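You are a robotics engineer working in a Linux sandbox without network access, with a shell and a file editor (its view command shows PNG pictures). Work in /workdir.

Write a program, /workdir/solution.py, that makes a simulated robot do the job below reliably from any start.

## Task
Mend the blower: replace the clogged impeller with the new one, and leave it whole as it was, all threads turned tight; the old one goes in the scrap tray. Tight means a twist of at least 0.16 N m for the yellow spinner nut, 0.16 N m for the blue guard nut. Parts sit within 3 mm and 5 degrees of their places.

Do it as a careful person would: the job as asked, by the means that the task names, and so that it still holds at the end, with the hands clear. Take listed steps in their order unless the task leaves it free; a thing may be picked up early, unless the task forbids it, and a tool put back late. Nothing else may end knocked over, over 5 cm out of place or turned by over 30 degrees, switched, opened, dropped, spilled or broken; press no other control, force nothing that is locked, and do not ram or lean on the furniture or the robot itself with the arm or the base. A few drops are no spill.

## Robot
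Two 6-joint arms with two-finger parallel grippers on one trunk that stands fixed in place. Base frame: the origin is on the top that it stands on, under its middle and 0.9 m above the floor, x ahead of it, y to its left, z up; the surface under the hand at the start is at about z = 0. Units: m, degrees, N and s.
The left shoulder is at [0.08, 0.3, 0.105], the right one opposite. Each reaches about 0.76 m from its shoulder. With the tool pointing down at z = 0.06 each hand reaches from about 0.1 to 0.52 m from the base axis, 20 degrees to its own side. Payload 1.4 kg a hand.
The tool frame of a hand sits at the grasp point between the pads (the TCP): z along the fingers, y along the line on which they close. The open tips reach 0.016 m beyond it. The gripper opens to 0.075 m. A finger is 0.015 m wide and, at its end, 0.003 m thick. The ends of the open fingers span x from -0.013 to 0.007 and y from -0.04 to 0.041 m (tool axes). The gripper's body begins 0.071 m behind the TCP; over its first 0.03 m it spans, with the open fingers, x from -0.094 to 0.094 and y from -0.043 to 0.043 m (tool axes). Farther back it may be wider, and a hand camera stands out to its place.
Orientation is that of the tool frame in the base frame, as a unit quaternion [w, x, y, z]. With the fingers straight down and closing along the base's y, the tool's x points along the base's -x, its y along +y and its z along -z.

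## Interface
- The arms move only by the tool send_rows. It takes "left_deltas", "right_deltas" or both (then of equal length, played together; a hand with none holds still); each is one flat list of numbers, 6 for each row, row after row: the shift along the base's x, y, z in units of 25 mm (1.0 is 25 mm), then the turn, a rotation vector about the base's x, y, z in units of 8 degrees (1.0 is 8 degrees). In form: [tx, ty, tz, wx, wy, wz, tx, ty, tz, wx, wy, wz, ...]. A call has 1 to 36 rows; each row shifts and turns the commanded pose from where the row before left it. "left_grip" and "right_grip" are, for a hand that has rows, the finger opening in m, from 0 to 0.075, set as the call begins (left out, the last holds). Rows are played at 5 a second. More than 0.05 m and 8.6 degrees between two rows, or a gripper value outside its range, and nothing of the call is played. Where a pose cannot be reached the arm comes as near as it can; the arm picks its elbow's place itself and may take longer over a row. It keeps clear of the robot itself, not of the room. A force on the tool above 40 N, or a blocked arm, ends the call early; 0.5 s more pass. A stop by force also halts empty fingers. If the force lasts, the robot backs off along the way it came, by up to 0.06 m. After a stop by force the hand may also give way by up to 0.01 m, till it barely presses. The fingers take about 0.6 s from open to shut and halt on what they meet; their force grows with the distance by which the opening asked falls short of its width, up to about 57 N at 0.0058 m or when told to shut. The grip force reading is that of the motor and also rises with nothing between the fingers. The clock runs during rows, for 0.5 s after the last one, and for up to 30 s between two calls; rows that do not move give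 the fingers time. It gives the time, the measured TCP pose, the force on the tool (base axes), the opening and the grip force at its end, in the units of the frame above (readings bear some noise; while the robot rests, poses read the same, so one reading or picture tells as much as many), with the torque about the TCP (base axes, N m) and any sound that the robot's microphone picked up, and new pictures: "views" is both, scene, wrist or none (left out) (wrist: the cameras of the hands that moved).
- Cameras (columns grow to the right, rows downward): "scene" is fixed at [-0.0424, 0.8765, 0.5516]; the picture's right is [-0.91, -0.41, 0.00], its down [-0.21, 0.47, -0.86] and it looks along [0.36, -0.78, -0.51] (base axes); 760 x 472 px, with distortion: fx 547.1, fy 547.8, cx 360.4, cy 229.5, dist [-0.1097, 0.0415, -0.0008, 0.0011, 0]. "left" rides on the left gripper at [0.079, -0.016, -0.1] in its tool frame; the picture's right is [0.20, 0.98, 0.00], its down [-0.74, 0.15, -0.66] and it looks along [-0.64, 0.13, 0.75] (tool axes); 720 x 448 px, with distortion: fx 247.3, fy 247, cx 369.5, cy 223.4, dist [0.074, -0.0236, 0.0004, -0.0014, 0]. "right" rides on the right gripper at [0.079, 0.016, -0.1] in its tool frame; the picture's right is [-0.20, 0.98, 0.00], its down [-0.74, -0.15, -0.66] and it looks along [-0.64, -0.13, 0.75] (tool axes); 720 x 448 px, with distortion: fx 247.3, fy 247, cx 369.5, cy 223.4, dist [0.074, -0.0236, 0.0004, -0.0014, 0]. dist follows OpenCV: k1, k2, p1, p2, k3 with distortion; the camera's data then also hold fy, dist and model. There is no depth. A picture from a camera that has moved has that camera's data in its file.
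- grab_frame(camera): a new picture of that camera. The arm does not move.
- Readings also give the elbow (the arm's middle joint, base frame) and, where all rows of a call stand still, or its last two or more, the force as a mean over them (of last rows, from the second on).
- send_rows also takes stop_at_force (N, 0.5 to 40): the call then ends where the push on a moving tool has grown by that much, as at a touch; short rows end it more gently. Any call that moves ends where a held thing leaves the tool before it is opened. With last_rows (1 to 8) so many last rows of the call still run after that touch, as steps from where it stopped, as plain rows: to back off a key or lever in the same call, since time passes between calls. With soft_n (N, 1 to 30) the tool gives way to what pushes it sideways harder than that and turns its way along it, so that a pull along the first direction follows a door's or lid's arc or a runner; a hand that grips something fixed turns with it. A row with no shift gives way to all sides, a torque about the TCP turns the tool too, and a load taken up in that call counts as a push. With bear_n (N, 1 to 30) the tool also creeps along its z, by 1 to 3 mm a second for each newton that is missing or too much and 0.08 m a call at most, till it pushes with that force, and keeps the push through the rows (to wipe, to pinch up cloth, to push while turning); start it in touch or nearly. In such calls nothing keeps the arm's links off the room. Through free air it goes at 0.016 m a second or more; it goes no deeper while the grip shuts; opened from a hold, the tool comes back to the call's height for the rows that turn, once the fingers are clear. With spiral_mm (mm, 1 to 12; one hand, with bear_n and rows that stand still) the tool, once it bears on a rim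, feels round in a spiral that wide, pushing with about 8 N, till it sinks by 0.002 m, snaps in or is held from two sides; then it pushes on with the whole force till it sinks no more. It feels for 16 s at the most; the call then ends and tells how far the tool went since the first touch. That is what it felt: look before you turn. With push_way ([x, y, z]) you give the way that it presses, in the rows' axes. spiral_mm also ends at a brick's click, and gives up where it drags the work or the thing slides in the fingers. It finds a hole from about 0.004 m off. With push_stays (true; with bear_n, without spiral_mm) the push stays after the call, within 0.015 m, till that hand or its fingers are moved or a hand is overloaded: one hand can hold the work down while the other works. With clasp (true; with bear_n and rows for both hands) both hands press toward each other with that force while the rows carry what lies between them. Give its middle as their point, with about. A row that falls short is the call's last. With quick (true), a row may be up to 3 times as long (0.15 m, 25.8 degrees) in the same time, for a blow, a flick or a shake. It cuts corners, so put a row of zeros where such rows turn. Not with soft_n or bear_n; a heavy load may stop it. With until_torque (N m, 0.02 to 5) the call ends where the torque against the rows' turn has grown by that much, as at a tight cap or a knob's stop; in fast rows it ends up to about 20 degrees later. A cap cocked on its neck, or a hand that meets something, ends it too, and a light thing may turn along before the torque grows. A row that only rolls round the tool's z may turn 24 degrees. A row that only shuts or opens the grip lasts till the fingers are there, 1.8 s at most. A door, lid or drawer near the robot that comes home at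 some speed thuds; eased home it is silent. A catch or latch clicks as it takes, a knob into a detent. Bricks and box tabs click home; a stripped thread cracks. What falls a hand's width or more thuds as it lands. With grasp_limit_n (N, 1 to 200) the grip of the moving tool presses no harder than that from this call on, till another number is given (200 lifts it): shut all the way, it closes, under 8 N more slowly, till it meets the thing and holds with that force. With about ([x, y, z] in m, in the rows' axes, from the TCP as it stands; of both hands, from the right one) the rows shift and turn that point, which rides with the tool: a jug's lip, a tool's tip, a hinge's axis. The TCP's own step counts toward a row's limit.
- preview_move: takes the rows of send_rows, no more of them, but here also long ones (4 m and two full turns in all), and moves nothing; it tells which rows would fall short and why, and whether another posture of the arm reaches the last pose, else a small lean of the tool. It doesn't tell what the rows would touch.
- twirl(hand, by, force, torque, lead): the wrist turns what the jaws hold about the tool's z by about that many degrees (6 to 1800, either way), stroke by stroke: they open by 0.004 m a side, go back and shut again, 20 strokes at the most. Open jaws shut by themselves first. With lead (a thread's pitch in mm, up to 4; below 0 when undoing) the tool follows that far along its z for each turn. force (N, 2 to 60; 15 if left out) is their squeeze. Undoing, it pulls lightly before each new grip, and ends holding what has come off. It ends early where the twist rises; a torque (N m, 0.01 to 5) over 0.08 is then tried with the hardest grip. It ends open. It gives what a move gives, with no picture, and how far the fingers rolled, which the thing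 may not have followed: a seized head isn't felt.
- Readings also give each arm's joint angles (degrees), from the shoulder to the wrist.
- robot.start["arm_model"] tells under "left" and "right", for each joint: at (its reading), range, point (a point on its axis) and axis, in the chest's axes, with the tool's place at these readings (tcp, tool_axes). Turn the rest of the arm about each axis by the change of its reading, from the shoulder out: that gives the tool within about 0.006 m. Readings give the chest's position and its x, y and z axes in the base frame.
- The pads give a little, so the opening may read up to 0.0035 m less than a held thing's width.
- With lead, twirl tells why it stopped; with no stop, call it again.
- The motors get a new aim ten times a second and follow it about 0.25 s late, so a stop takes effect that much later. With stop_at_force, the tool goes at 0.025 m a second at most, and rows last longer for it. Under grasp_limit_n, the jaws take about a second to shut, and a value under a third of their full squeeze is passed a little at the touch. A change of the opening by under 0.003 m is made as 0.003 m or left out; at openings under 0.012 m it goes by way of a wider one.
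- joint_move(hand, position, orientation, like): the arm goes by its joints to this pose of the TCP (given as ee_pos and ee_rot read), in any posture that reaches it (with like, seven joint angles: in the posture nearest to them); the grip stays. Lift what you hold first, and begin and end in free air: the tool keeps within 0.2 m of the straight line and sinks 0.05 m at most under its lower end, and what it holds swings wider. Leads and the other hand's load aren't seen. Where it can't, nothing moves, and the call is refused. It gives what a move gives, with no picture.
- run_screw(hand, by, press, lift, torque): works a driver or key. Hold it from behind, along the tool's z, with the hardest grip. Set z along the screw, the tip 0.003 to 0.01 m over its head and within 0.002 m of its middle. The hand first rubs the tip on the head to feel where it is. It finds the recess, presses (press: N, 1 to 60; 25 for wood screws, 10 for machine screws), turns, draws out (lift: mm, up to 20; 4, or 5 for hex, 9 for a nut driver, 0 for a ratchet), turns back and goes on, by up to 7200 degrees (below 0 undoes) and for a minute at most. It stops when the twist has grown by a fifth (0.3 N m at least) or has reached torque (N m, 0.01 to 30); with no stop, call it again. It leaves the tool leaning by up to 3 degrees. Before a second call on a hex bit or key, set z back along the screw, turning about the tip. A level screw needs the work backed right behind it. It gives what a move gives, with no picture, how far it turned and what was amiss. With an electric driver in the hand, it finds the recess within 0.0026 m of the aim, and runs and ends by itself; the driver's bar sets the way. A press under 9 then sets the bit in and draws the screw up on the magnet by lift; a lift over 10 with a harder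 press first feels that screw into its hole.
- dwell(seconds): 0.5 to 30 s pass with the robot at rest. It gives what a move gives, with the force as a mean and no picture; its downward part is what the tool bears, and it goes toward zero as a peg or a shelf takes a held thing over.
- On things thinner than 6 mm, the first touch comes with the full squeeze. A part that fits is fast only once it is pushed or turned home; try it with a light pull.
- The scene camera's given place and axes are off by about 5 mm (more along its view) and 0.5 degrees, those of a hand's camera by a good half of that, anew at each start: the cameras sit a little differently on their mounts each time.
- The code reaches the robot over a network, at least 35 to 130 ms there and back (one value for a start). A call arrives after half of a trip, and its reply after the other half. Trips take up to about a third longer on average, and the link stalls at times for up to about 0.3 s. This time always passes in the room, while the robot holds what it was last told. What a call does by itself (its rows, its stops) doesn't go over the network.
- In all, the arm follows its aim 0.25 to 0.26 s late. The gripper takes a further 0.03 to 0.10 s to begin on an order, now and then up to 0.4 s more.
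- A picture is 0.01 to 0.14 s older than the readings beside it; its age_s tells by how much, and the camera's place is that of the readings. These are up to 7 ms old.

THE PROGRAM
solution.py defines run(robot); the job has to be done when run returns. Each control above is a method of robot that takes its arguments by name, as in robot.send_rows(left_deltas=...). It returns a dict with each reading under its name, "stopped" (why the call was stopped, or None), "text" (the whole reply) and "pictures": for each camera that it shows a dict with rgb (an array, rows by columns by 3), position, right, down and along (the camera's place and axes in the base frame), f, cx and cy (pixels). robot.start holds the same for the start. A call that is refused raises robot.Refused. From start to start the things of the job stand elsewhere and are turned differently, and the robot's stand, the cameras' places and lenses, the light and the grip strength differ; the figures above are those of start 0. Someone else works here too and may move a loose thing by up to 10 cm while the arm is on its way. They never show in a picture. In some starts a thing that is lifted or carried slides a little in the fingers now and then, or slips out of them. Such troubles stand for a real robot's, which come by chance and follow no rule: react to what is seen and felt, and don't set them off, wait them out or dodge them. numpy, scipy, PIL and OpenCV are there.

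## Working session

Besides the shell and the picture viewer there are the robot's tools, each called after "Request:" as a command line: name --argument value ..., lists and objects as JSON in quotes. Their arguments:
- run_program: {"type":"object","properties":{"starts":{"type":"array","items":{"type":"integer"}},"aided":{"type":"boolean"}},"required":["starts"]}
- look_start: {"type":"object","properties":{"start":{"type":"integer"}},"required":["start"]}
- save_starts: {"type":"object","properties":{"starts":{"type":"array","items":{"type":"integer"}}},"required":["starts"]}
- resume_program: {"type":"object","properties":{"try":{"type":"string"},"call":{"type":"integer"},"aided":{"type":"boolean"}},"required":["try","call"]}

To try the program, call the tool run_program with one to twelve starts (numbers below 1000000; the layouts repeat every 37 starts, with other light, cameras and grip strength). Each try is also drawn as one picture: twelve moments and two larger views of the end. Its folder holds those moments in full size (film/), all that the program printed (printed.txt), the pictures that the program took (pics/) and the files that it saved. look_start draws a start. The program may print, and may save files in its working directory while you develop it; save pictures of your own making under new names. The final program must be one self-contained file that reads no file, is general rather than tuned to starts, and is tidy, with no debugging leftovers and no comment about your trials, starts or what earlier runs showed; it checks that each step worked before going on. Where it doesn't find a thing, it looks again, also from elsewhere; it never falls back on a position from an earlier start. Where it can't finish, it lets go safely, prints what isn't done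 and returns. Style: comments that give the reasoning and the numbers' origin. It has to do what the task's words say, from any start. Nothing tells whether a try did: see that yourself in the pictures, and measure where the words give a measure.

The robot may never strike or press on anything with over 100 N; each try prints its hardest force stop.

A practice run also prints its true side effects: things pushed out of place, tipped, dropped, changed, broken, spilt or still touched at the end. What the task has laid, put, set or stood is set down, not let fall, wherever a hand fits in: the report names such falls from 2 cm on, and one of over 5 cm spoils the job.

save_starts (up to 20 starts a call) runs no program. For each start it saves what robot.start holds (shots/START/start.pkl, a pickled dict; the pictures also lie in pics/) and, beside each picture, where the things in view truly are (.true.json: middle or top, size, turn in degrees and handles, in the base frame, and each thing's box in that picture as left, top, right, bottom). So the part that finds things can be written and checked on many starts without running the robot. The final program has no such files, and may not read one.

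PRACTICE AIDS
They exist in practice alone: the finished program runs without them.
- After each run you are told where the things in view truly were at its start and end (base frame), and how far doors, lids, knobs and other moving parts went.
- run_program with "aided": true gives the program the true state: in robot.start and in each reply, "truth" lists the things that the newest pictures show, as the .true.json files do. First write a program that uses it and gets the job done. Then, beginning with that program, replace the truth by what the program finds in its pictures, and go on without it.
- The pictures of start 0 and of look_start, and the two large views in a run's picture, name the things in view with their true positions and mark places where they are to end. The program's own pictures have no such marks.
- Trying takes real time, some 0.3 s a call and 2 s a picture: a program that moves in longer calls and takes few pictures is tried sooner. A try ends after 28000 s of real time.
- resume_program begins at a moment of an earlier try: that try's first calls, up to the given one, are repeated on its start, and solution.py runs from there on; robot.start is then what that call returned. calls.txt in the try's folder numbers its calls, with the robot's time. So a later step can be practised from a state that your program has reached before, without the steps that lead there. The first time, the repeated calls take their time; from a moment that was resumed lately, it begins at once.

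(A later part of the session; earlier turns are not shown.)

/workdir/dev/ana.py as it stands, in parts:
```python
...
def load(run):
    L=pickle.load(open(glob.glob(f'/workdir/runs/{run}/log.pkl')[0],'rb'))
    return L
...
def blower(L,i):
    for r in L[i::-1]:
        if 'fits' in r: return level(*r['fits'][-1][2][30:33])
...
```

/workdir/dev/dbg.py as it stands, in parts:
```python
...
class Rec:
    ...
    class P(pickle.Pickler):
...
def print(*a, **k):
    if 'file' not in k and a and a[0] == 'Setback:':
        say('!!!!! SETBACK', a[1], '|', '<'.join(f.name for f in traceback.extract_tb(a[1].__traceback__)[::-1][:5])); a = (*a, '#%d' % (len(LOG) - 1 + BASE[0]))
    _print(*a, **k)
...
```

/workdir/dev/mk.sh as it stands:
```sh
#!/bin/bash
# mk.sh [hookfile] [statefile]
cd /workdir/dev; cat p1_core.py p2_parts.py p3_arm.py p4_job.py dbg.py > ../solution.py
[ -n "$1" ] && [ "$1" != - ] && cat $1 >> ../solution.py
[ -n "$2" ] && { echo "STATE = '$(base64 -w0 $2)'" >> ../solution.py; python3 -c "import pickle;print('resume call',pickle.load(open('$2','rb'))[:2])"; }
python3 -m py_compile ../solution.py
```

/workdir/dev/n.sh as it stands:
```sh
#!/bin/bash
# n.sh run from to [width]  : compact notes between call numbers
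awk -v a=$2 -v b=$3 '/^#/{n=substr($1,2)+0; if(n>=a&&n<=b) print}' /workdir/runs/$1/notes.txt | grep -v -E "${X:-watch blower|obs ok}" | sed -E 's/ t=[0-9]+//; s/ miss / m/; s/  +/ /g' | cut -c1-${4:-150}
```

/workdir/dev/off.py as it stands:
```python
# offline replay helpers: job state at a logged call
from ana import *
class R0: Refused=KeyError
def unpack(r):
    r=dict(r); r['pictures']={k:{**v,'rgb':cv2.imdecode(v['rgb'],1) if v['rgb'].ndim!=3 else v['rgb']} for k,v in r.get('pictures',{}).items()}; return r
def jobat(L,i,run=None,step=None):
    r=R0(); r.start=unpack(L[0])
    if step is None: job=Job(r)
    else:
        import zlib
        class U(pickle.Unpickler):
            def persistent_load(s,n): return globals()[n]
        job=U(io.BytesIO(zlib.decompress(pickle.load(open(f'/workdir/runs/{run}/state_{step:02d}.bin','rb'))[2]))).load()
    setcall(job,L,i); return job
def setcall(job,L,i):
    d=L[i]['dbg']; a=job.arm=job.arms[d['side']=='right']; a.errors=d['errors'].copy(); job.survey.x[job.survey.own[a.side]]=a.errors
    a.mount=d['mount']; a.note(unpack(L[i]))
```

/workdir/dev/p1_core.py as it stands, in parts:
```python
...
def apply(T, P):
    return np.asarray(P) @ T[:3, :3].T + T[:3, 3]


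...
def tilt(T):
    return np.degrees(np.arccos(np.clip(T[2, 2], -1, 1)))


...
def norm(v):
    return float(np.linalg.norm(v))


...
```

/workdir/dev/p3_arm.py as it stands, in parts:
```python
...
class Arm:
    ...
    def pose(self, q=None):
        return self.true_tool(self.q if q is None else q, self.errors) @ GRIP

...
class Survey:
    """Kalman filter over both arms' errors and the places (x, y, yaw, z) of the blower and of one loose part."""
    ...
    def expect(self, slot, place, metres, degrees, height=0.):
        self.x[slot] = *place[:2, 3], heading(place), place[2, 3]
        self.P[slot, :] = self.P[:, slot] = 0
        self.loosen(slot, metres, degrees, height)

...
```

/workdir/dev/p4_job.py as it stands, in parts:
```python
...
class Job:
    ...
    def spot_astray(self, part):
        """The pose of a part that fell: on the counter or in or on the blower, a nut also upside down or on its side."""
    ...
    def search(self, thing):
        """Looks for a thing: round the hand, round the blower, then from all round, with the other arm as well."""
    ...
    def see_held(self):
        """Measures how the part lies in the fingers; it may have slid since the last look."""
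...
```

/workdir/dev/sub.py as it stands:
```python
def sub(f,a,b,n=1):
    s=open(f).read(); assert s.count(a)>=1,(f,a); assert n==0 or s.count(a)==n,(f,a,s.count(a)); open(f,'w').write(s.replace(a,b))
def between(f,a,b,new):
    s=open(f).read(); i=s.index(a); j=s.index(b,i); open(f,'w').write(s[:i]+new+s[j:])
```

Request:
run_program --starts '[0,4,23,34]' --aided true

```text
start 0: the program ran to its end; ended at 126 s after 47 calls; force stops 0; side effects: blower nut0 is still touched; picture: runs/011_start0/film.png
truly, at the start (base frame, m): spare hood blower middle [0.292, 0.127, 0.064], turned -51.0 degrees; new impeller middle [0.218, 0.414, 0.026], turned 67.0 degrees; grey inlet guard middle [0.284, 0.121, 0.128], turned -51.0 degrees; yellow spinner nut middle [0.284, 0.121, 0.093], turned -51.0 degrees; blue guard nut middle [0.221, 0.197, 0.129], turned -51.0 degrees; blue guard nut middle [0.346, 0.045, 0.129], turned -51.0 degrees; clogged impeller middle [0.284, 0.121, 0.075], turned -51.0 degrees; scrap tray top [0.437, 0.417, 0.004], turned -86.0 degrees; new grease filter middle [0.39, -0.293, 0.004], its own corners [[0.212, -0.033, 0.005], [0.212, -0.555, 0.005], [0.569, -0.555, 0.005], [0.569, -0.032, 0.005]], 100% lying open; new carbon filter middle [0.378, -0.305, 0.002], its own corners [[0.199, -0.045, 0.002], [0.2, -0.567, 0.002], [0.557, -0.567, 0.002], [0.558, -0.044, 0.002]], 100% lying open; scrap tray middle [0.437, 0.417, 0.015], turned -86.0 degrees; saucepan middle [0.635, 0.28, 0.067], turned -90.0 degrees; scrubbing brush middle [0.665, -0.26, 0.042], turned -95.0 degrees; sponge middle [0.655, -0.393, 0.016]; washing-up liquid middle [0.68, -0.14, 0.113], turned -80.0 degrees; measuring jug middle [0.65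, 0.56, 0.073], turned 110.0 degrees
truly, at the end (base frame, m): spare hood blower middle [0.291, 0.128, 0.064], turned -50.0 degrees; new impeller middle [0.218, 0.414, 0.026], turned 67.0 degrees; grey inlet guard middle [0.283, 0.121, 0.128], turned -50.0 degrees; yellow spinner nut middle [0.283, 0.121, 0.093], turned -50.0 degrees; blue guard nut middle [0.219, 0.197, 0.151], turned -120.0 degrees; blue guard nut middle [0.345, 0.046, 0.129], turned -50.0 degrees; clogged impeller middle [0.283, 0.121, 0.075], turned -50.0 degrees; scrap tray top [0.437, 0.417, 0.004], turned -86.0 degrees; teaspoon middle [0.05, 0.12, 0.007], turned -86.0 degrees; top drawer unit drawer middle [0.157, -0.477, -0.122], slid to 0.0 (shut 0.0, open 0.475); scrap tray middle [0.437, 0.417, 0.015], turned -86.0 degrees; new carbon filter middle [0.378, -0.305, 0.002], its own corners [[0.199, -0.045, 0.002], [0.2, -0.567, 0.002], [0.557, -0.567, 0.002], [0.558, -0.044, 0.002]], 100% lying open; new grease filter middle [0.39, -0.293, 0.004], its own corners [[0.212, -0.033, 0.005], [0.212, -0.555, 0.005], [0.569, -0.555, 0.005], [0.569, -0.032, 0.005]], 100% lying open
truly, parts that move: top drawer unit drawer slides from 0 (shut) to 475 (open) mm: 0 at the start, 0 to 0 on the way, 0 at the end; dial turns from 0 (shut) to 355 (open) degrees: 0 at the start, 0 to 0 on the way, 0 at the end
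step 2 for search in (10, 30) * (share < .85):
                  ~~~~~~~~~^~~~~~~~~~~~~~~
TypeError: can't multiply sequence by non-int of type 'numpy.bool'

start 4: the program ran to its end; ended at 144 s after 48 calls; force stops 0; side effects: blower nut0 is still touched; picture: runs/011_start4/film.png
truly, at the start (base frame, m): spare hood blower middle [0.273, -0.119, 0.064], turned -87.0 degrees; new impeller middle [0.172, 0.172, 0.026], turned -178.0 degrees; grey inlet guard middle [0.262, -0.119, 0.128], turned -87.0 degrees; yellow spinner nut middle [0.262, -0.119, 0.093], turned -87.0 degrees; blue guard nut middle [0.258, -0.022, 0.129], turned -87.0 degrees; blue guard nut middle [0.267, -0.217, 0.129], turned -87.0 degrees; clogged impeller middle [0.262, -0.119, 0.075], turned -87.0 degrees; scrap tray top [0.389, 0.187, 0.004], turned -86.0 degrees; scrap tray middle [0.389, 0.187, 0.015], turned -86.0 degrees; measuring jug middle [0.6, 0.31, 0.073], turned 110.0 degrees; washing-up liquid middle [0.63, -0.39, 0.113], turned -80.0 degrees; dial middle [0.65, -0.3, 0.048], turned to 0.0 degrees (shut 0.0, open 355.0); kitchen timer middle [0.65, -0.3, 0.017], turned -90.0 degrees; new grease filter middle [0.34, -0.543, 0.004], its own corners [[0.162, -0.283, 0.005], [0.162, -0.805, 0.005], [0.519, -0.805, 0.005], [0.519, -0.282, 0.005]], 100% lying open; saucepan middle [0.585, 0.03, 0.067], turned -90.0 degrees; new carbon filter middle [0.328, -0.555, 0.002], its own corners [[0.149, -0.295, 0.002], [0.15, -0.817, 0.002], [0.507, -0.817, 0.002], [0.508, -0.294, 0.002]], 100% lying open
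truly, at the end (base frame, m): spare hood blower middle [0.273, -0.118, 0.064], turned -88.0 degrees; new impeller middle [0.172, 0.172, 0.026], turned -178.0 degrees; grey inlet guard middle [0.263, -0.119, 0.128], turned -88.0 degrees; yellow spinner nut middle [0.263, -0.119, 0.093], turned -88.0 degrees; blue guard nut middle [0.258, -0.022, 0.151], turned -146.0 degrees; blue guard nut middle [0.267, -0.217, 0.129], turned -88.0 degrees; clogged impeller middle [0.263, -0.119, 0.075], turned -88.0 degrees; scrap tray top [0.389, 0.187, 0.004], turned -86.0 degrees; scrap tray middle [0.389, 0.187, 0.015], turned -86.0 degrees; teaspoon middle [0.0, -0.13, 0.007], turned -86.0 degrees; saucepan middle [0.585, 0.03, 0.067], turned -90.0 degrees
truly, parts that move: dial turns from 0 (shut) to 355 (open) degrees: 0 at the start, 0 to 0 on the way, 0 at the end
step 2 for search in (10, 30) * (share < .85):
                  ~~~~~~~~~^~~~~~~~~~~~~~~
TypeError: can't multiply sequence by non-int of type 'numpy.bool'

start 23: the program ran to its end; ended at 163 s after 63 calls; force stops 0; side effects: blower nut0 is still touched; picture: runs/011_start23/film.png
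truly, at the start (base frame, m): spare hood blower middle [0.388, -0.129, 0.064], turned -101.0 degrees; new impeller middle [0.207, 0.143, 0.026], turned -142.0 degrees; grey inlet guard middle [0.378, -0.127, 0.128], turned -101.0 degrees; yellow spinner nut middle [0.378, -0.127, 0.093], turned -101.0 degrees; blue guard nut middle [0.397, -0.031, 0.129], turned -101.0 degrees; blue guard nut middle [0.359, -0.223, 0.129], turned -101.0 degrees; clogged impeller middle [0.378, -0.127, 0.075], turned -101.0 degrees; scrap tray top [0.402, 0.128, 0.004], turned -116.0 degrees; scrap tray middle [0.402, 0.128, 0.015], turned -116.0 degrees; measuring jug middle [0.65, 0.31, 0.073], turned 110.0 degrees; new grease filter middle [0.39, -0.543, 0.004], its own corners [[0.212, -0.283, 0.005], [0.212, -0.805, 0.005], [0.569, -0.805, 0.005], [0.569, -0.282, 0.005]], 100% lying open; new carbon filter middle [0.378, -0.555, 0.002], its own corners [[0.199, -0.295, 0.002], [0.2, -0.817, 0.002], [0.557, -0.817, 0.002], [0.558, -0.294, 0.002]], 100% lying open; washing-up liquid middle [0.68, -0.39, 0.113], turned -80.0 degrees; dial middle [0.7, -0.3, 0.048], turned to 0.0 degrees (shut 0.0, open 355.0); kitchen timer middle [0.7, -0.3, 0.017], turned -90.0 degrees; saucepan middle [0.635, 0.03, 0.067], turned -90.0 degrees
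truly, at the end (base frame, m): spare hood blower middle [0.388, -0.129, 0.064], turned -101.0 degrees; new impeller middle [0.207, 0.143, 0.026], turned -142.0 degrees; grey inlet guard middle [0.378, -0.127, 0.128], turned -101.0 degrees; yellow spinner nut middle [0.378, -0.127, 0.093], turned -101.0 degrees; blue guard nut middle [0.395, -0.035, 0.151], turned -122.0 degrees; blue guard nut middle [0.359, -0.224, 0.129], turned -101.0 degrees; clogged impeller middle [0.378, -0.127, 0.075], turned -101.0 degrees; scrap tray top [0.402, 0.128, 0.004], turned -116.0 degrees; scrap tray middle [0.402, 0.128, 0.015], turned -116.0 degrees; saucepan middle [0.635, 0.03, 0.067], turned -90.0 degrees; teaspoon middle [0.05, -0.13, 0.007], turned -86.0 degrees; dial middle [0.7, -0.3, 0.048], turned to 0.0 degrees (shut 0.0, open 355.0); kitchen timer middle [0.7, -0.3, 0.017], turned -90.0 degrees; measuring jug middle [0.65, 0.31, 0.073], turned 110.0 degrees
truly, parts that move: dial turns from 0 (shut) to 355 (open) degrees: 0 at the start, 0 to 0 on the way, 0 at the end
step 2 for search in (10, 30) * (share < .85):
                  ~~~~~~~~~^~~~~~~~~~~~~~~
TypeError: can't multiply sequence by non-int of type 'numpy.bool'

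start 34: the program ran to its end; ended at 153 s after 55 calls; force stops 0; side effects: blower nut0 is still touched; picture: runs/011_start34/film.png
truly, at the start (base frame, m): spare hood blower middle [0.196, -0.155, 0.064], turned -90.0 degrees; new impeller middle [0.161, 0.136, 0.026], turned 157.0 degrees; grey inlet guard middle [0.186, -0.155, 0.128], turned -90.0 degrees; yellow spinner nut middle [0.186, -0.155, 0.093], turned -90.0 degrees; blue guard nut middle [0.186, -0.057, 0.129], turned -90.0 degrees; blue guard nut middle [0.186, -0.253, 0.129], turned -90.0 degrees; clogged impeller middle [0.186, -0.155, 0.075], turned -90.0 degrees; scrap tray top [0.388, 0.194, 0.004], turned -90.0 degrees; scrap tray middle [0.388, 0.194, 0.015], turned -90.0 degrees; measuring jug middle [0.6, 0.31, 0.073], turned 110.0 degrees; washing-up liquid middle [0.63, -0.39, 0.113], turned -80.0 degrees; dial middle [0.65, -0.3, 0.048], turned to 0.0 degrees (shut 0.0, open 355.0); kitchen timer middle [0.65, -0.3, 0.017], turned -90.0 degrees; new grease filter middle [0.34, -0.543, 0.004], its own corners [[0.162, -0.283, 0.005], [0.162, -0.805, 0.005], [0.519, -0.805, 0.005], [0.519, -0.282, 0.005]], 100% lying open; saucepan middle [0.585, 0.03, 0.067], turned -90.0 degrees; new carbon filter middle [0.328, -0.555, 0.002], its own corners [[0.149, -0.295, 0.002], [0.15, -0.817, 0.002], [0.507, -0.817, 0.002], [0.508, -0.294, 0.002]], 100% lying open
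truly, at the end (base frame, m): spare hood blower middle [0.196, -0.155, 0.064], turned -90.0 degrees; new impeller middle [0.161, 0.136, 0.026], turned 157.0 degrees; grey inlet guard middle [0.186, -0.155, 0.128], turned -90.0 degrees; yellow spinner nut middle [0.186, -0.155, 0.093], turned -90.0 degrees; blue guard nut middle [0.185, -0.058, 0.151], turned -76.0 degrees; blue guard nut middle [0.186, -0.253, 0.129], turned -90.0 degrees; clogged impeller middle [0.186, -0.155, 0.075], turned -90.0 degrees; scrap tray top [0.388, 0.194, 0.004], turned -90.0 degrees; teaspoon middle [0.0, -0.13, 0.007], turned -86.0 degrees; scrap tray middle [0.388, 0.194, 0.015], turned -90.0 degrees; saucepan middle [0.585, 0.03, 0.067], turned -90.0 degrees
truly, parts that move: dial turns from 0 (shut) to 355 (open) degrees: 0 at the start, 0 to 0 on the way, 0 at the end
step 2 for search in (10, 30) * (share < .85):
                  ~~~~~~~~~^~~~~~~~~~~~~~~
TypeError: can't multiply sequence by non-int of type 'numpy.bool'
```

```bash
cd /workdir/dev; python3 - <<'E'
from sub import *
sub('p4_job.py','for search in (10, 30) * (share < .85):','for search in (10, 30) if share < .85 else ():')
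E
cat > v6.py <<'E'
from off import *
import time
MM=[1000]*3+[1]*3
names={'blue nut':'blue','yellow nut':'yellow','guard':'inlet','clogged impeller':'clogged','new impeller':'new imp'}
def tru(r,name,P):
    t=[t for t in r.get('truth',[]) if names[name] in t['name'] and 'centre' in t]
    if not t or P is None: return ''
    t=min(t,key=lambda t:norm(np.array(t['centre'][:2])-P[:2,3])); return ((apply(P,(0,0,t['size'][2]/2))-t['centre'])*1000).round(1)
for run in sys.argv[1:]:
    L=load(run); job=jobat(L,1); prev=None
    for i,r in enumerate(L):
        d=r.get('dbg')
        if not d or not d['load'] or not r['pictures'] or 'held' not in r: continue
        setcall(job,L,i); a=job.arm; a.load=[p for p in job.parts if p.name==d['load']][0]
        if prev!=d['load'] or i>pi+12: a.gripped=a.held=d['held']
        prev=d['load']; pi=i; job.see_held(); l=job.survey.last
        print(run,i,d['load'],'%.2f %d'%l[:2],(l[3]*MM).round(1),tru(r,d['load'],a.pose()@a.held))
E
python3 v6.py 009_start4 010_start4 010_start34
```

```text
009_start4 66 blue nut 0.70 19 [-1.5  0.3 -0.4  0.1  0.7 -0.1] [1.  2.9 0.5]
009_start4 69 blue nut 0.78 21 [-0.  -0.   0.3  0.   0.8 -0. ] [0.8 6.4 0.4]
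009_start4 122 blue nut 0.93 26 [-1.   0.5 -0.2  0.2  0.3 -0.1] [ 0.7  2.3 -0.1]
009_start4 125 blue nut 0.82 23 [-0.  -0.2  0.4 -0.2  0.   0. ] [ 2.3  0.6 -1.4]
009_start4 144 guard 0.78 183 [-0.5  0.7  0.   0.1 -0.3 -0.3] [ 1.4  0.6 -0.4]
009_start4 147 guard 0.68 157 [ 0.4 -0.3 -0.1 -0.1 -0.2  0.3] [-4.  -3.2  2.7]
009_start4 195 yellow nut 1.00 27 [ 0.4  0.4  0.2  0.1 -0.1  0. ] [ 0.7  0.8 -0.5]
009_start4 198 yellow nut 0.74 20 [-0.3 -0.1  0.7 -0.1  0.1 -0. ] [ 1.3  2.6 -0.6]
009_start4 222 clogged impeller 0.68 34 [-0.3  0.5  0.1 -0.  -0.2  0. ] [ 2.8 -0.1 -0.3]
009_start4 225 clogged impeller 0.88 44 [ 0.5  0.4 -0.6 -0.1  0.1  0.1] [1.2 1.3 2.8]
009_start4 226 clogged impeller 0.86 43 [-0.  -0.1  0.1  0.  -0.  -0. ] [2.2 0.6 2.7]
009_start4 245 new impeller 0.90 45 [ 0.4  0.7 -0.4 -0.1 -0.2  0.1] [1.2 2.2 2.3]
009_start4 250 new impeller 0.88 44 [-0.5 -0.1  0.1  0.1 -0.3 -0.1] [2.4 0.8 0.4]
009_start4 255 new impeller 0.88 44 [ 0.  0. -0. -0.  0.  0.] [2.3 1.8 0.6]
009_start4 260 new impeller 0.88 44 [-0.  0.  0.  0. -0. -0.] [2.4 1.1 0.5]
009_start4 263 new impeller 0.88 44 [-0.  0. -0. -0.  0.  0.] [2.6 0.6 0.1]
009_start4 265 new impeller 0.86 43 [ 0. -0.  0.  0. -0. -0.] [ 2.6  0.6 -0.1]
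009_start4 283 new impeller 0.88 44 [-0.3  0.1  0.3 -0.  -0.1  0. ] [ 3.2  1.5 -0.5]
009_start4 295 yellow nut 0.81 22 [-0.8  0.4 -0.   0.2 -0.3  0. ] [ 1.5  2.7 -0.7]
010_start4 49 blue nut 0.93 25 [-2.7  0.2 -1.3  0.   0.9 -0. ] [ 3.8  3.8 -0.5]
010_start4 53 blue nut 0.78 21 [-1.2 -0.   1.1  0.  -2.1  0. ] [ 0.   4.9 -1.8]
010_start4 58 blue nut 0.81 22 [-0.1 -0.   0.1 -0.1  0.   0. ] [-1.   5.2 -2.3]
010_start4 61 blue nut 0.74 20 [ 0.2 -0.1 -0.   0.   0.  -0. ] [-0.4  5.2 -1.4]
010_start4 66 blue nut 0.75 21 [ 1.2  0.1  1.   0.1 -0.2 -0. ] [ 0.   4.9 -0.8]
010_start4 71 blue nut 0.75 21 [ 0.  -0.   0.1  0.   0.1 -0. ] [ 0.6  4.4 -1.2]
010_start4 77 blue nut 0.86 24 [-0.  -0.   0.1  0.   0.1 -0. ] [ 1.2  4.5 -1.5]
010_start34 77 blue nut 0.93 27 [ 0.4  0.   0.2  0.1  0.  -0.1] [ 4.4  0.8 -3.2]
010_start34 80 blue nut 0.97 28 [-0.1 -0.2  0.  -0.1  0.1  0.1] [ 4.1  2.5 -3.7]
010_start34 99 blue nut 0.86 24 [-1.   0.1  0.7 -0.   2.1 -0. ] [ 3.4  0.7 -0.8]
010_start34 104 blue nut 0.66 19 [-0.2  0.3  0.2  0.1  0.2 -0.1] [ 1.2  1.1 -0.7]
010_start34 108 blue nut 0.61 17 [ 0.5 -0.3 -0.5 -0.1 -1.5  0.1] [1.3 0.5 0.5]
010_start34 111 blue nut 0.61 17 [-0.3 -0.  -0.1  0.   0.1 -0. ] [ 1.   0.6 -0.1]
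010_start34 116 blue nut 0.64 18 [ 0.3 -0.  -0.1 -0.  -0.4  0. ] [ 1.6 -0.8  0.7]
010_start34 121 blue nut 0.64 18 [ 0.  -0.1  0.  -0.   0.1  0. ] [ 1.1 -0.5  1.1]
010_start34 126 blue nut 0.61 17 [ 0.   0.  -0.   0.  -0.1 -0. ] [ 1.1  0.3 -0.5]
010_start34 137 blue nut 0.79 22 [-0.1  0.3  0.8  0.1  1.1 -0.1] [ 2.3  1.7 -0.1]
010_start34 141 blue nut 0.68 19 [ 0.3 -0.3 -0.5 -0.1 -1.1  0.1] [0.9 0.5 0.3]
010_start34 143 blue nut 0.71 20 [-1.2 -0.   1.5 -0.   1.  -0. ] [ 2.2  1.8 -0.4]
010_start34 145 blue nut 0.68 19 [-0.2  0.1  0.1 -0.  -0.1  0. ] [ 2.2  2.  -0.3]
010_start34 149 blue nut 0.68 19 [ 0.1 -0.1 -0.  -0.   0.1  0. ] [ 1.1  3.3 -0.4]
010_start34 155 blue nut 0.68 19 [ 0.2 -0.   0.1 -0.  -0.   0. ] [ 2.4  3.3 -2.3]
```

```bash
cd /workdir/dev; cat > v7.py <<'E'
exec(open('v6.py').read().split('for run in')[0])
run=sys.argv[1]; L=load(run); job=jobat(L,1)
txt=open(f'/workdir/runs/{run}/notes.txt').read().split('\n')
for l in txt:
    if ' watch ' in l and ('nut' in l or 'imp' in l or 'guard' in l):
        i=int(l.split()[0][1:]); name=l.split('watch ')[1].split(' True')[0].split(' False')[0]
        setcall(job,L,i); job.arm.load=None; job.blower.place=blower(L,i); job.survey.expect(Survey.BLOWER,job.blower.place,0,0)
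        part=[p for p in job.parts if p.name==name][0]
        for p in job.blue: p.fitted=False
        t=time.time(); P=job.spot_astray(part)
        print(i,name,None if P is None else ((P[:3,3]*1000).round(0),round(tilt(P))),tru(L[i],name,P),'%.1fs'%(time.time()-t))
E
python3 v7.py 009_start4 | cut -c1-120
```

```text
17 blue nut (array([263., -21., 120.]), 1) [ 5.2  0.8 -1.2] 1.9s
18 blue nut (array([263., -21., 119.]), 1) [ 4.6  1.1 -1.9] 1.0s
79 blue nut (array([126.,  -5.,  -1.]), 2) [ 1.6  7.8 -1.3] 1.0s
81 blue nut (array([ 269., -217.,  118.]), 1) [ 1.8 -0.5 -2.6] 1.0s
82 blue nut (array([ 268., -216.,  119.]), 1) [ 1.4  0.1 -2. ] 1.0s
136 blue nut (array([ 441., -196.,   -2.]), 1) [ 2.4  1.8 -1.6] 1.2s
138 guard (array([ 266., -116.,  116.]), 0) [1.1 2.9 0.4] 4.1s
139 guard (array([ 265., -117.,  116.]), 0) [ 0.4  2.3 -0.1] 4.4s
155 guard (array([  35., -531.,    2.]), 1) [-4.4 -3.3  2.1] 1.7s
160 yellow nut (array([ 265., -118.,   84.]), 2) [ 0.2  1.  -0.9] 3.0s
161 yellow nut (array([ 266., -118.,   84.]), 2) [ 0.8  1.5 -0.7] 1.9s
209 yellow nut (array([126.,  54.,  -0.]), 1) [ 1.   3.1 -0.1] 1.1s
212 clogged impeller (array([ 268., -118.,   49.]), 0) [2.5 0.2 0.5] 0.9s
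213 clogged impeller None  0.7s
240 new impeller (array([171., 175.,   2.]), 0) [-0.9  2.6  2. ] 0.5s
241 new impeller (array([170., 174.,   1.]), 2) [-1.1  2.2  1.1] 0.5s
290 yellow nut (array([126.,  54.,  -0.]), 0) [ 0.7  3.1 -0.2] 1.2s
291 yellow nut (array([127.,  54.,  -1.]), 0) [ 1.8  3.  -0.5] 1.1s
```

```bash
cd /workdir/dev; ./mk.sh -; rm -rf ../runs/011_* ../runs/007_* ../runs/008_*; df -h /workdir | tail -1
```

```text
/dev/vda        252G  2.3G   79G   3% /
```

Request:
run_program --starts '[0,4,23,34]' --aided true

```text
start 0: the program ran to its end; ended at 1538 s after 487 calls; force stops 0; side effects: none; picture: runs/012_start0/film.png
truly, at the start (base frame, m): spare hood blower middle [0.292, 0.127, 0.064], turned -51.0 degrees; new impeller middle [0.218, 0.414, 0.026], turned 67.0 degrees; grey inlet guard middle [0.284, 0.121, 0.128], turned -51.0 degrees; yellow spinner nut middle [0.284, 0.121, 0.093], turned -51.0 degrees; blue guard nut middle [0.221, 0.197, 0.129], turned -51.0 degrees; blue guard nut middle [0.346, 0.045, 0.129], turned -51.0 degrees; clogged impeller middle [0.284, 0.121, 0.075], turned -51.0 degrees; scrap tray top [0.437, 0.417, 0.004], turned -86.0 degrees; new grease filter middle [0.39, -0.293, 0.004], its own corners [[0.212, -0.033, 0.005], [0.212, -0.555, 0.005], [0.569, -0.555, 0.005], [0.569, -0.032, 0.005]], 100% lying open; new carbon filter middle [0.378, -0.305, 0.002], its own corners [[0.199, -0.045, 0.002], [0.2, -0.567, 0.002], [0.557, -0.567, 0.002], [0.558, -0.044, 0.002]], 100% lying open; scrap tray middle [0.437, 0.417, 0.015], turned -86.0 degrees; saucepan middle [0.635, 0.28, 0.067], turned -90.0 degrees; scrubbing brush middle [0.665, -0.26, 0.042], turned -95.0 degrees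; sponge middle [0.655, -0.393, 0.016]; washing-up liquid middle [0.68, -0.14, 0.113], turned -80.0 degrees; measuring jug middle [0.65, 0.56, 0.073], turned 110.0 degrees
truly, at the end (base frame, m): spare hood blower middle [0.291, 0.128, 0.064], turned -51.0 degrees; new impeller middle [0.283, 0.121, 0.075], turned -7.0 degrees; grey inlet guard middle [0.198, 0.565, 0.012], turned 50.0 degrees; yellow spinner nut middle [0.283, 0.121, 0.093], turned -85.0 degrees; clogged impeller middle [0.431, 0.416, 0.03], turned -35.0 degrees; top drawer unit drawer middle [0.157, -0.477, -0.122], slid to 0.0 (shut 0.0, open 0.475); scrap tray middle [0.437, 0.417, 0.015], turned -86.0 degrees; new carbon filter middle [0.378, -0.305, 0.002], its own corners [[0.199, -0.045, 0.002], [0.2, -0.567, 0.002], [0.557, -0.567, 0.002], [0.558, -0.044, 0.002]], 100% lying open; new grease filter middle [0.39, -0.293, 0.004], its own corners [[0.212, -0.033, 0.005], [0.212, -0.555, 0.005], [0.569, -0.555, 0.005], [0.569, -0.032, 0.005]], 100% lying open
truly, parts that move: top drawer unit drawer slides from 0 (shut) to 475 (open) mm: 0 at the start, 0 to 0 on the way, 0 at the end; dial turns from 0 (shut) to 355 (open) degrees: 0 at the start, 0 to 0 on the way, 0 at the end
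Setback: the blower is not where it was #357
Setback: the blower is not where it was #379
Setback: the blower is not where it was #401
Setback: the blower is not where it was #424
Setback: the blower is not where it was #447
Setback: the blower is not where it was #470
NOT DONE fit the guard
ended at step 9 1538.4

start 4: the program ran to its end; ended at 1713 s after 503 calls; force stops 0; side effects: none; picture: runs/012_start4/film.png
truly, at the start (base frame, m): spare hood blower middle [0.273, -0.119, 0.064], turned -87.0 degrees; new impeller middle [0.172, 0.172, 0.026], turned -178.0 degrees; grey inlet guard middle [0.262, -0.119, 0.128], turned -87.0 degrees; yellow spinner nut middle [0.262, -0.119, 0.093], turned -87.0 degrees; blue guard nut middle [0.258, -0.022, 0.129], turned -87.0 degrees; blue guard nut middle [0.267, -0.217, 0.129], turned -87.0 degrees; clogged impeller middle [0.262, -0.119, 0.075], turned -87.0 degrees; scrap tray top [0.389, 0.187, 0.004], turned -86.0 degrees; scrap tray middle [0.389, 0.187, 0.015], turned -86.0 degrees; measuring jug middle [0.6, 0.31, 0.073], turned 110.0 degrees; washing-up liquid middle [0.63, -0.39, 0.113], turned -80.0 degrees; dial middle [0.65, -0.3, 0.048], turned to 0.0 degrees (shut 0.0, open 355.0); kitchen timer middle [0.65, -0.3, 0.017], turned -90.0 degrees; new grease filter middle [0.34, -0.543, 0.004], its own corners [[0.162, -0.283, 0.005], [0.162, -0.805, 0.005], [0.519, -0.805, 0.005], [0.519, -0.282, 0.005]], 100% lying open; saucepan middle [0.585, 0.03, 0.067], turned -90.0 degrees; new carbon filter middle [0.328, -0.555, 0.002], its own corners [[0.149, -0.295, 0.002], [0.15, -0.817, 0.002], [0.507, -0.817, 0.002], [0.508, -0.294, 0.002]], 100% lying open
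truly, at the end (base frame, m): spare hood blower middle [0.273, -0.118, 0.064], turned -88.0 degrees; new impeller middle [0.263, -0.118, 0.075], turned 147.0 degrees; grey inlet guard middle [0.034, -0.6, 0.012], turned 139.0 degrees; yellow spinner nut middle [0.263, -0.118, 0.093], turned 111.0 degrees; blue guard nut middle [0.125, -0.016, 0.008], turned -114.0 degrees; blue guard nut middle [0.437, -0.2, 0.008], turned -143.0 degrees; clogged impeller middle [0.395, 0.186, 0.03], turned -31.0 degrees; scrap tray top [0.39, 0.187, 0.004], turned -86.0 degrees; new carbon filter middle [0.328, -0.555, 0.002], its own corners [[0.149, -0.295, 0.002], [0.15, -0.817, 0.002], [0.507, -0.817, 0.002], [0.508, -0.294, 0.002]], 100% lying open; new grease filter middle [0.34, -0.543, 0.004], its own corners [[0.162, -0.283, 0.005], [0.162, -0.805, 0.005], [0.519, -0.805, 0.005], [0.519, -0.282, 0.005]], 100% lying open
truly, parts that move: dial turns from 0 (shut) to 355 (open) degrees: 0 at the start, 0 to 0 on the way, 0 at the end; top drawer unit drawer slides from 0 (shut) to 475 (open) mm: 0 at the start, 0 to 0 on the way, 0 at the end
Setback: the clogged impeller is not seen in the tray #214
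Setback: the blower is not where it was #361
Setback: the blower is not where it was #387
Setback: the blower is not where it was #413
Setback: the blower is not where it was #439
Setback: the blower is not where it was #466
Setback: the blower is not where it was #489
NOT DONE fit the guard
ended at step 9 1712.7

start 23: the program ran to its end; ended at 1337 s after 477 calls; force stops 0; side effects: none; picture: runs/012_start23/film.png
truly, at the start (base frame, m): spare hood blower middle [0.388, -0.129, 0.064], turned -101.0 degrees; new impeller middle [0.207, 0.143, 0.026], turned -142.0 degrees; grey inlet guard middle [0.378, -0.127, 0.128], turned -101.0 degrees; yellow spinner nut middle [0.378, -0.127, 0.093], turned -101.0 degrees; blue guard nut middle [0.397, -0.031, 0.129], turned -101.0 degrees; blue guard nut middle [0.359, -0.223, 0.129], turned -101.0 degrees; clogged impeller middle [0.378, -0.127, 0.075], turned -101.0 degrees; scrap tray top [0.402, 0.128, 0.004], turned -116.0 degrees; scrap tray middle [0.402, 0.128, 0.015], turned -116.0 degrees; measuring jug middle [0.65, 0.31, 0.073], turned 110.0 degrees; new grease filter middle [0.39, -0.543, 0.004], its own corners [[0.212, -0.283, 0.005], [0.212, -0.805, 0.005], [0.569, -0.805, 0.005], [0.569, -0.282, 0.005]], 100% lying open; new carbon filter middle [0.378, -0.555, 0.002], its own corners [[0.199, -0.295, 0.002], [0.2, -0.817, 0.002], [0.557, -0.817, 0.002], [0.558, -0.294, 0.002]], 100% lying open; washing-up liquid middle [0.68, -0.39, 0.113], turned -80.0 degrees; dial middle [0.7, -0.3, 0.048], turned to 0.0 degrees (shut 0.0, open 355.0); kitchen timer middle [0.7, -0.3, 0.017], turned -90.0 degrees; saucepan middle [0.635, 0.03, 0.067], turned -90.0 degrees
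truly, at the end (base frame, m): spare hood blower middle [0.388, -0.13, 0.064], turned -101.0 degrees; new impeller middle [0.378, -0.128, 0.075], turned -170.0 degrees; grey inlet guard middle [0.187, -0.014, 0.012], turned -61.0 degrees; yellow spinner nut middle [0.378, -0.128, 0.093], turned -41.0 degrees; blue guard nut middle [0.135, -0.58, 0.008], turned 127.0 degrees; blue guard nut middle [0.088, 0.09, 0.008], turned -75.0 degrees; clogged impeller middle [0.399, 0.122, 0.03], turned -78.0 degrees; scrap tray top [0.402, 0.128, 0.004], turned -116.0 degrees; new carbon filter middle [0.378, -0.555, 0.002], its own corners [[0.199, -0.295, 0.002], [0.2, -0.817, 0.002], [0.557, -0.817, 0.002], [0.558, -0.294, 0.002]], 100% lying open; new grease filter middle [0.39, -0.543, 0.004], its own corners [[0.212, -0.283, 0.005], [0.212, -0.805, 0.005], [0.569, -0.805, 0.005], [0.569, -0.282, 0.005]], 100% lying open
truly, parts that move: dial turns from 0 (shut) to 355 (open) degrees: 0 at the start, 0 to 0 on the way, 0 at the end
Setback: the new impeller left the fingers #229
Setback: the blower is not where it was #385
Setback: the blower is not where it was #400
Setback: the blower is not where it was #415
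Setback: the blower is not where it was #430
Setback: the blower is not where it was #446
Setback: the blower is not where it was #462
NOT DONE fit the guard
ended at step 9 1336.7

start 34: the program ran to its end; ended at 591 s after 318 calls; force stops 0; side effects: none; picture: runs/012_start34/film.png
truly, at the start (base frame, m): spare hood blower middle [0.196, -0.155, 0.064], turned -90.0 degrees; new impeller middle [0.161, 0.136, 0.026], turned 157.0 degrees; grey inlet guard middle [0.186, -0.155, 0.128], turned -90.0 degrees; yellow spinner nut middle [0.186, -0.155, 0.093], turned -90.0 degrees; blue guard nut middle [0.186, -0.057, 0.129], turned -90.0 degrees; blue guard nut middle [0.186, -0.253, 0.129], turned -90.0 degrees; clogged impeller middle [0.186, -0.155, 0.075], turned -90.0 degrees; scrap tray top [0.388, 0.194, 0.004], turned -90.0 degrees; scrap tray middle [0.388, 0.194, 0.015], turned -90.0 degrees; measuring jug middle [0.6, 0.31, 0.073], turned 110.0 degrees; washing-up liquid middle [0.63, -0.39, 0.113], turned -80.0 degrees; dial middle [0.65, -0.3, 0.048], turned to 0.0 degrees (shut 0.0, open 355.0); kitchen timer middle [0.65, -0.3, 0.017], turned -90.0 degrees; new grease filter middle [0.34, -0.543, 0.004], its own corners [[0.162, -0.283, 0.005], [0.162, -0.805, 0.005], [0.519, -0.805, 0.005], [0.519, -0.282, 0.005]], 100% lying open; saucepan middle [0.585, 0.03, 0.067], turned -90.0 degrees; new carbon filter middle [0.328, -0.555, 0.002], its own corners [[0.149, -0.295, 0.002], [0.15, -0.817, 0.002], [0.507, -0.817, 0.002], [0.508, -0.294, 0.002]], 100% lying open
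truly, at the end (base frame, m): spare hood blower middle [0.198, -0.155, 0.064], turned -89.0 degrees; new impeller middle [0.187, -0.155, 0.075], turned 88.0 degrees; grey inlet guard middle [0.039, -0.528, 0.012], turned 126.0 degrees; yellow spinner nut middle [0.367, -0.058, 0.008], turned -165.0 degrees; blue guard nut middle [0.368, -0.235, 0.008], turned -85.0 degrees; blue guard nut middle [0.411, -0.184, 0.008], turned -38.0 degrees; clogged impeller middle [0.391, 0.184, 0.03], turned -50.0 degrees; scrap tray top [0.388, 0.194, 0.004], turned -90.0 degrees; new carbon filter middle [0.328, -0.555, 0.002], its own corners [[0.149, -0.295, 0.002], [0.15, -0.817, 0.002], [0.507, -0.817, 0.002], [0.508, -0.294, 0.002]], 100% lying open; new grease filter middle [0.34, -0.543, 0.004], its own corners [[0.162, -0.283, 0.005], [0.162, -0.805, 0.005], [0.519, -0.805, 0.005], [0.519, -0.282, 0.005]], 100% lying open
truly, parts that move: dial turns from 0 (shut) to 355 (open) degrees: 0 at the start, 0 to 0 on the way, 0 at the end
Setback: the clogged impeller is not seen in the tray #242
Setback: a place is out of reach #296
Setback: a place is out of reach #297
Setback: a place is out of reach #298
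Setback: a place is out of reach #299
Setback: a place is out of reach #300
Setback: a place is out of reach #301
NOT DONE screw the spinner nut on tight
ended at step 8 591.3
```

```bash
cd /workdir/dev; grep -h '=====' ../runs/012_start0/notes.txt | cut -c1-40 | tr '\n' ';'; echo; X=zzz ./n.sh 012_start0 326 345 150; X=zzz ./n.sh 012_start34 288 297 170
```

```text
#0 t=0 ===== 0 find the blower;#10 t=28 ===== 1 find the new impeller a;#13 t=41 ===== 2 take off the first guar;#65 t=154 ===== 3 take off the second gu;#122 t=274 ===== 4 take off the guard;#146 t=312 ===== 5 take off the spinner ;#189 t=408 ===== 6 put the clogged impel;#216 t=442 ===== 7 fit the new impeller;#257 t=486 ===== 8 screw the spinner nut;#323 t=620 ===== 9 fit the guard;#487 t=1538 ===== end;
#326 travel<approach l [177.6 574.4 77.7] y67 l5 m[-0.9 -0.8 0.5 0.2 0.1 0.7] F [0.2 0.1 1.2] Mz -0.04 w41.8 P 
#326 obs ok share 0.84 n 239 chi 3 [-0.7 0.5 0.0 -0.3 0.2 0.3] [179.7 575.3 54.6 0.3]
#326 watch guard True est-truth [1.7 0.3 0.3] yaw 55/55 tilt 0
#327 travel<approach l [178.3 573.4 38.8] y67 l5 m[-1.4 -1.9 -0.5 0.2 0.0 0.9] F [-0.2 1.6 0.8] Mz -0.06 w41.8 P 
#327 obs ok share 0.77 n 190 chi 4 [-0.5 0.5 0.2 -0.3 0.2 0.0] [180.4 575.3 54.6 0.3]
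#327 watch guard True est-truth [2.4 0.3 0.3] yaw 55/55 tilt 0
#328 approach<pick l [179.5 573.7 18.1] y67 l5 m[-0.9 -1.6 0.8 -0.0 -0.0 0.6] F [0.5 0.0 1.5] Mz -0.03 w41.8 
#329 settle<approach l [180.4 574.8 17.3] y67 l5 m[-0.0 -0.5 -0.0 -0.1 0.1 0.2] F [-1.2 -1.1 -0.1] Mz 0.03 w41.8 
#330 pick<take l [180.4 575.2 17.5] y67 l5 m[-0.0 -0.1 0.2 -0.1 0.1 0.2] F [-0.7 -0.8 0.1] Mz 0.04 w26.7 
#331 lift<pick l [180.9 576.6 40.4] y67 l5 m[0.5 1.2 -1.9 -0.1 0.2 0.3] F [0.1 0.2 -1.7] Mz 0.00 w26.7 P 
#331 held share 0.80 n 160 chi 0 [-0.6 -0.2 -0.7 -0.3 -0.2 0.0] to seat [-105.5 456.9 -92.0 0.5 -0.2 105.3] tilt 0.4 est-truth [1.4 1.1 1.0] yaw 55/55
#332 travel<line_up l [179.6 577.7 199.9] y67 l15 m[-1.3 1.1 -0.1 -0.1 0.2 0.1] F [-0.8 -2.5 -2.7] Mz 0.03 w26.7 
#333 travel<line_up l [285.9 121.3 199.3] y-38 l14 m[-0.5 0.4 -0.7 -0.0 0.2 0.5] F [-0.7 0.0 -0.9] Mz 0.00 w26.7 
#334 travel<line_up l [285.4 120.1 170.1] y-38 l7 m[-1.0 -0.8 0.7 -0.1 -0.4 0.5] F [3.3 -0.8 0.6] Mz -0.04 w26.7 
#335 observe<watch l [285.8 120.5 169.4] y-38 l7 m[-0.7 -0.4 -0.1 -0.1 -0.2 0.5] F [-0.4 0.6 -1.3] Mz -0.01 w26.7 P 
#335 obs FAIL share 0.00 n 0 chi 0 [0.0 0.0 0.0 0.0 0.0 0.0] [286.8 120.3 -50.5 0.0]
#335 spot blower None 0.00 
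#335 watch blower False est-truth [3.6 -0.9 -85.0] yaw -51/-85 tilt 0
#335 held share 0.81 n 163 chi 0 [0.2 -0.0 -0.3 -0.0 0.1 -0.1] to seat [-0.3 -0.7 37.3 -1.5 -2.1 0.6] tilt 2.6 est-truth [3.1 -0.1 0.3] yaw -50/-50 ti
#336 travel<search l [286.4 119.6 198.3] y-38 l12 m[0.6 -0.9 -1.7 0.1 0.1 0.8] F [-0.8 -0.3 -2.0] Mz 0.01 w26.7 P 
#336 obs FAIL share 0.00 n 0 chi 0 [0.0 0.0 0.0 0.0 0.0 0.0] [286.8 120.3 -50.5 0.0]
#336 spot blower None 0.00 
#336 watch blower False est-truth [3.6 -0.9 -85.0] yaw -51/-85 tilt 0
#337 travel<search l [285.0 122.0 198.9] y41 l12 m[-0.8 1.5 -1.1 0.2 0.2 0.4] F [-0.3 -1.1 1.0] Mz -0.02 w26.7 P 
#337 obs FAIL share 0.00 n 0 chi 0 [0.0 0.0 0.0 0.0 0.0 0.0] [286.8 120.3 -50.5 0.0]
#337 spot blower None 0.00 
#337 watch blower False est-truth [3.6 -0.9 -85.0] yaw -51/-85 tilt 0
#338 travel<search l [285.1 120.9 198.6] y-117 l13 m[-0.7 0.4 -1.4 -0.3 0.4 0.7] F [0.9 1.1 -0.4] Mz -0.04 w26.7 P 
#338 obs FAIL share 0.00 n 0 chi 0 [0.0 0.0 0.0 0.0 0.0 0.0] [286.8 120.3 -50.5 0.0]
#338 spot blower None 0.00 
#338 watch blower False est-truth [3.6 -0.9 -85.0] yaw -51/-85 tilt 0
#339 travel<search l [286.6 120.7 199.2] y-38 l12 m[0.0 0.6 -0.8 -0.0 0.1 0.6] F [-2.6 0.3 -2.9] Mz 0.01 w26.7 P 
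#339 obs FAIL share 0.00 n 0 chi 0 [0.0 0.0 0.0 0.0 0.0 0.0] [286.8 120.3 -50.5 0.0]
#339 spot blower None 0.00 
#339 watch blower False est-truth [3.6 -0.9 -85.0] yaw -51/-85 tilt 0
#340 travel<search l [285.4 120.4 198.6] y42 l12 m[-1.1 0.3 -1.4 0.3 0.3 0.5] F [1.3 -1.4 1.5] Mz 0.00 w26.7 P 
#340 obs FAIL share 0.00 n 0 chi 0 [0.0 0.0 0.0 0.0 0.0 0.0] [286.8 120.3 -50.5 0.0]
#340 spot blower None 0.00 
#340 watch blower False est-truth [3.6 -0.9 -85.0] yaw -51/-85 tilt 0
#341 travel<search l [285.3 120.5 199.7] y-117 l13 m[-1.3 0.4 -0.3 -0.3 0.2 0.8] F [-0.8 0.0 -1.1] Mz 0.00 w26.7 P 
#341 obs FAIL share 0.00 n 0 chi 0 [0.0 0.0 0.0 0.0 0.0 0.0] [286.8 120.3 -50.5 0.0]
#341 spot blower None 0.00 
#341 watch blower False est-truth [3.6 -0.9 -85.0] yaw -51/-85 tilt 0
#342 travel<search l [323.7 204.2 199.3] y-89 l12 m[0.5 -0.2 -0.7 -0.1 0.1 0.7] F [-1.5 0.5 -2.0] Mz 0.00 w26.7 P 
#342 obs FAIL share 0.84 n 26 chi 2 [3.0 -1.6 0.1 -0.1 -0.1 -0.2] [286.8 120.3 -50.5 0.0]
#342 spot blower None 0.00 
#342 watch blower False est-truth [3.6 -0.9 -85.0] yaw -51/-85 tilt 0
#343 travel<search l [336.0 348.9 198.5] y90 l12 m[0.2 0.2 -1.5 -0.0 0.5 0.6] F [-1.5 -0.9 -1.7] Mz 0.01 w26.7 P 
#343 obs FAIL share 0.00 n 0 chi 0 [0.0 0.0 0.0 0.0 0.0 0.0] [286.8 120.3 -50.5 0.0]
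#343 spot blower None 0.00 
#343 watch blower False est-truth [3.6 -0.9 -85.0] yaw -51/-85 tilt 0
#344 travel<search l [177.7 552.4 198.2] y145 l12 m[-0.7 -1.5 -1.8 -0.4 0.4 0.8] F [-0.1 -1.9 -1.9] Mz -0.01 w26.7 P 
#344 obs FAIL share 0.00 n 0 chi 0 [0.0 0.0 0.0 0.0 0.0 0.0] [286.8 120.3 -50.5 0.0]
#344 spot blower None 0.00 
#344 watch blower False est-truth [3.6 -0.9 -85.0] yaw -51/-85 tilt 0
#345 travel<search l [155.7 563.4 199.5] y-9 l12 m[-0.1 0.2 -0.4 -0.3 -0.1 0.9] F [0.4 -1.8 -2.2] Mz 0.04 w26.7 P 
#345 obs FAIL share 0.00 n 0 chi 0 [0.0 0.0 0.0 0.0 0.0 0.0] [286.8 120.3 -50.5 0.0]
#345 spot blower None 0.00 
#345 watch blower False est-truth [3.6 -0.9 -85.0] yaw -51/-85 tilt 0
#288 travel<approach r [186.8 -156.4 200.8] y8 l23 m[0.2 0.7 0.8 0.3 -0.1 0.1] F [0.2 -0.6 -2.1] Mz 0.00 w41.4 
#289 travel<approach r [363.3 -56.7 200.9] y38 l20 m[-3.6 -0.4 0.9 -0.3 -0.1 -0.5] F [-2.7 -0.8 -2.3] Mz -0.02 w41.4 
#290 travel<approach r [363.7 -57.3 75.5] y38 l0 m[-3.1 -1.0 2.1 0.1 -0.1 -0.4] F [-0.3 0.5 -0.2] Mz 0.00 w41.4 P 
#290 obs ok share 0.74 n 35 chi 0 [0.4 1.7 0.1 0.0 -0.0 0.0] [367.4 -57.7 38.6 -0.1]
#290 watch yellow nut True est-truth [0.4 1.3 -0.1] yaw 39/-165 tilt 0
#291 travel<approach r [363.4 -58.1 36.8] y38 l0 m[-4.0 -0.4 1.4 0.1 -0.2 -0.2] F [0.0 0.9 0.4] Mz 0.00 w41.4 P 
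#291 obs ok share 0.78 n 36 chi 0 [-0.3 -0.5 0.3 0.0 -0.0 0.0] [367.4 -57.2 38.6 -0.2]
#291 watch yellow nut True est-truth [0.4 1.8 -0.2] yaw 39/-165 tilt 0
#292 approach<pick r [363.8 -57.0 14.6] y38 l0 m[-3.6 0.2 1.3 -0.0 -0.2 -0.2] F [0.2 -0.4 0.3] Mz 0.02 w41.4 
#293 settle<approach r [367.2 -56.0 13.0] y38 l0 m[-0.2 1.1 -0.2 0.1 -0.1 -0.3] F [-2.7 -0.8 -0.3] Mz -0.03 w41.4 
#294 settle<approach r [368.0 -57.4 12.6] y38 l0 m[0.6 -0.2 -0.6 0.2 0.1 0.1] F [-2.0 -1.5 0.2] Mz 0.00 w41.4 
#295 pick<take r [367.9 -57.0 12.4] y38 l0 m[0.5 0.2 -0.8 0.0 -0.0 0.2] F [0.2 0.0 0.4] Mz -0.02 w23.2 
#296 lift<pick r [367.8 -58.1 37.2] y38 l0 m[0.4 -0.9 -1.1 0.0 0.2 0.2] F [0.8 0.0 -0.4] Mz 0.00 w23.2 P 
#296 held share 0.85 n 23 chi 0 [-2.5 -0.0 2.9 -0.0 0.1 0.0] to seat [179.1 95.1 -63.4 0.4 0.2 128.0] tilt 0.4 est-truth [2.3 3.2 -2.4] yaw 38/-165 tilt 0
#296 !!!!! SETBACK a place is out of reach | eased<raised<travel<line_up<start_thread
#297 back_off<<module> r [368.4 -57.8 199.2] y39 l19 m[0.7 0.3 -0.8 -0.4 0.2 0.2] F [-0.4 -1.3 -0.9] Mz 0.00 w23.2 
#297 !!!!! SETBACK a place is out of reach | eased<raised<travel<line_up<start_thread
```

```bash
cd /workdir/dev; for r in 4 23; do grep -n 'travel<line_up' ../runs/012_start$r/notes.txt | tail -0; grep -E 'observe<watch' ../runs/012_start$r/notes.txt | awk '{print $1}' | tr '\n' ' '; echo; done; for r in 0 4 23 34; do echo == $r; grep 'held share' ../runs/012_start$r/notes.txt | python3 -c "
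import sys,re
for l in sys.stdin:
    v=[float(x) for x in re.search(r'\[(.*?)\]',l).group(1).split()]
    if max(map(abs,v))>1.2 or float(l.split()[4])<.6: print(re.sub(r'to seat \[.*?\] ','',' '.join(l.split()))[:130])
"; done
```

```text
#236 #239 #273 #277 #279 #281 #288 #343 #365 #391 #417 #444 #471 
#264 #268 #309 #311 #317 #374 #389 #404 #419 #435 #451 
== 0
#50 t=137 held share 0.62 n 18 chi 0 [-1.1 -0.1 1.3 -0.0 -1.7 -0.0] tilt 1.3 est-truth [1.8 -0.6 -1.2] yaw -32/-108 tilt 1
#271 t=507 held share 0.71 n 20 chi 0 [0.1 -0.2 -1.8 -0.1 -3.2 -0.1] tilt 3.1 est-truth [3.0 -0.6 0.1] yaw 82/-48 tilt 0
#274 t=509 held share 0.89 n 25 chi 0 [-0.9 0.1 2.1 0.1 1.5 -0.0] tilt 1.4 est-truth [3.3 1.0 -1.2] yaw 82/-48 tilt 3
== 4
#95 t=252 held share 0.93 n 27 chi 0 [-2.8 0.3 2.0 0.1 -1.2 -0.0] tilt 1.2 est-truth [3.3 2.6 -3.0] yaw 19/-178 tilt 0
== 23
#228 t=483 held share 0.94 n 49 chi 0 [-1.6 0.2 0.2 0.1 -0.5 -0.0] tilt 0.2 est-truth [3.2 5.7 0.9] yaw 72/-142 tilt 0
#241 t=507 held share 0.88 n 43 chi 0 [-2.4 -0.2 -0.7 0.6 -1.8 -0.3] tilt 0.7 est-truth [3.2 4.4 1.3] yaw 0/-129 tilt 1
#370 t=741 held share 0.81 n 189 chi 0 [-1.8 0.2 -0.1 0.1 -0.4 -0.3] tilt 0.3 est-truth [2.1 5.6 1.8] yaw -63/-63 tilt 0
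== 34
#151 t=315 held share 0.74 n 178 chi 0 [-1.3 0.5 0.1 0.2 -0.5 -0.3] tilt 0.6 est-truth [0.7 2.9 -0.2] yaw -89/-89 tilt 0
#197 t=431 held share 0.83 n 24 chi 0 [-1.1 0.0 1.7 0.0 -0.0 -0.0] tilt 0.3 est-truth [0.5 3.4 -3.2] yaw 39/-166 tilt 1
#256 t=517 held share 0.78 n 39 chi 0 [-1.7 0.7 -0.6 -0.4 -0.2 0.2] tilt 0.6 est-truth [0.9 4.9 3.1] yaw 77/157 tilt 0
#296 t=560 held share 0.85 n 23 chi 0 [-2.5 -0.0 2.9 -0.0 0.1 0.0] tilt 0.4 est-truth [2.3 3.2 -2.4] yaw 38/-165 tilt 0
```

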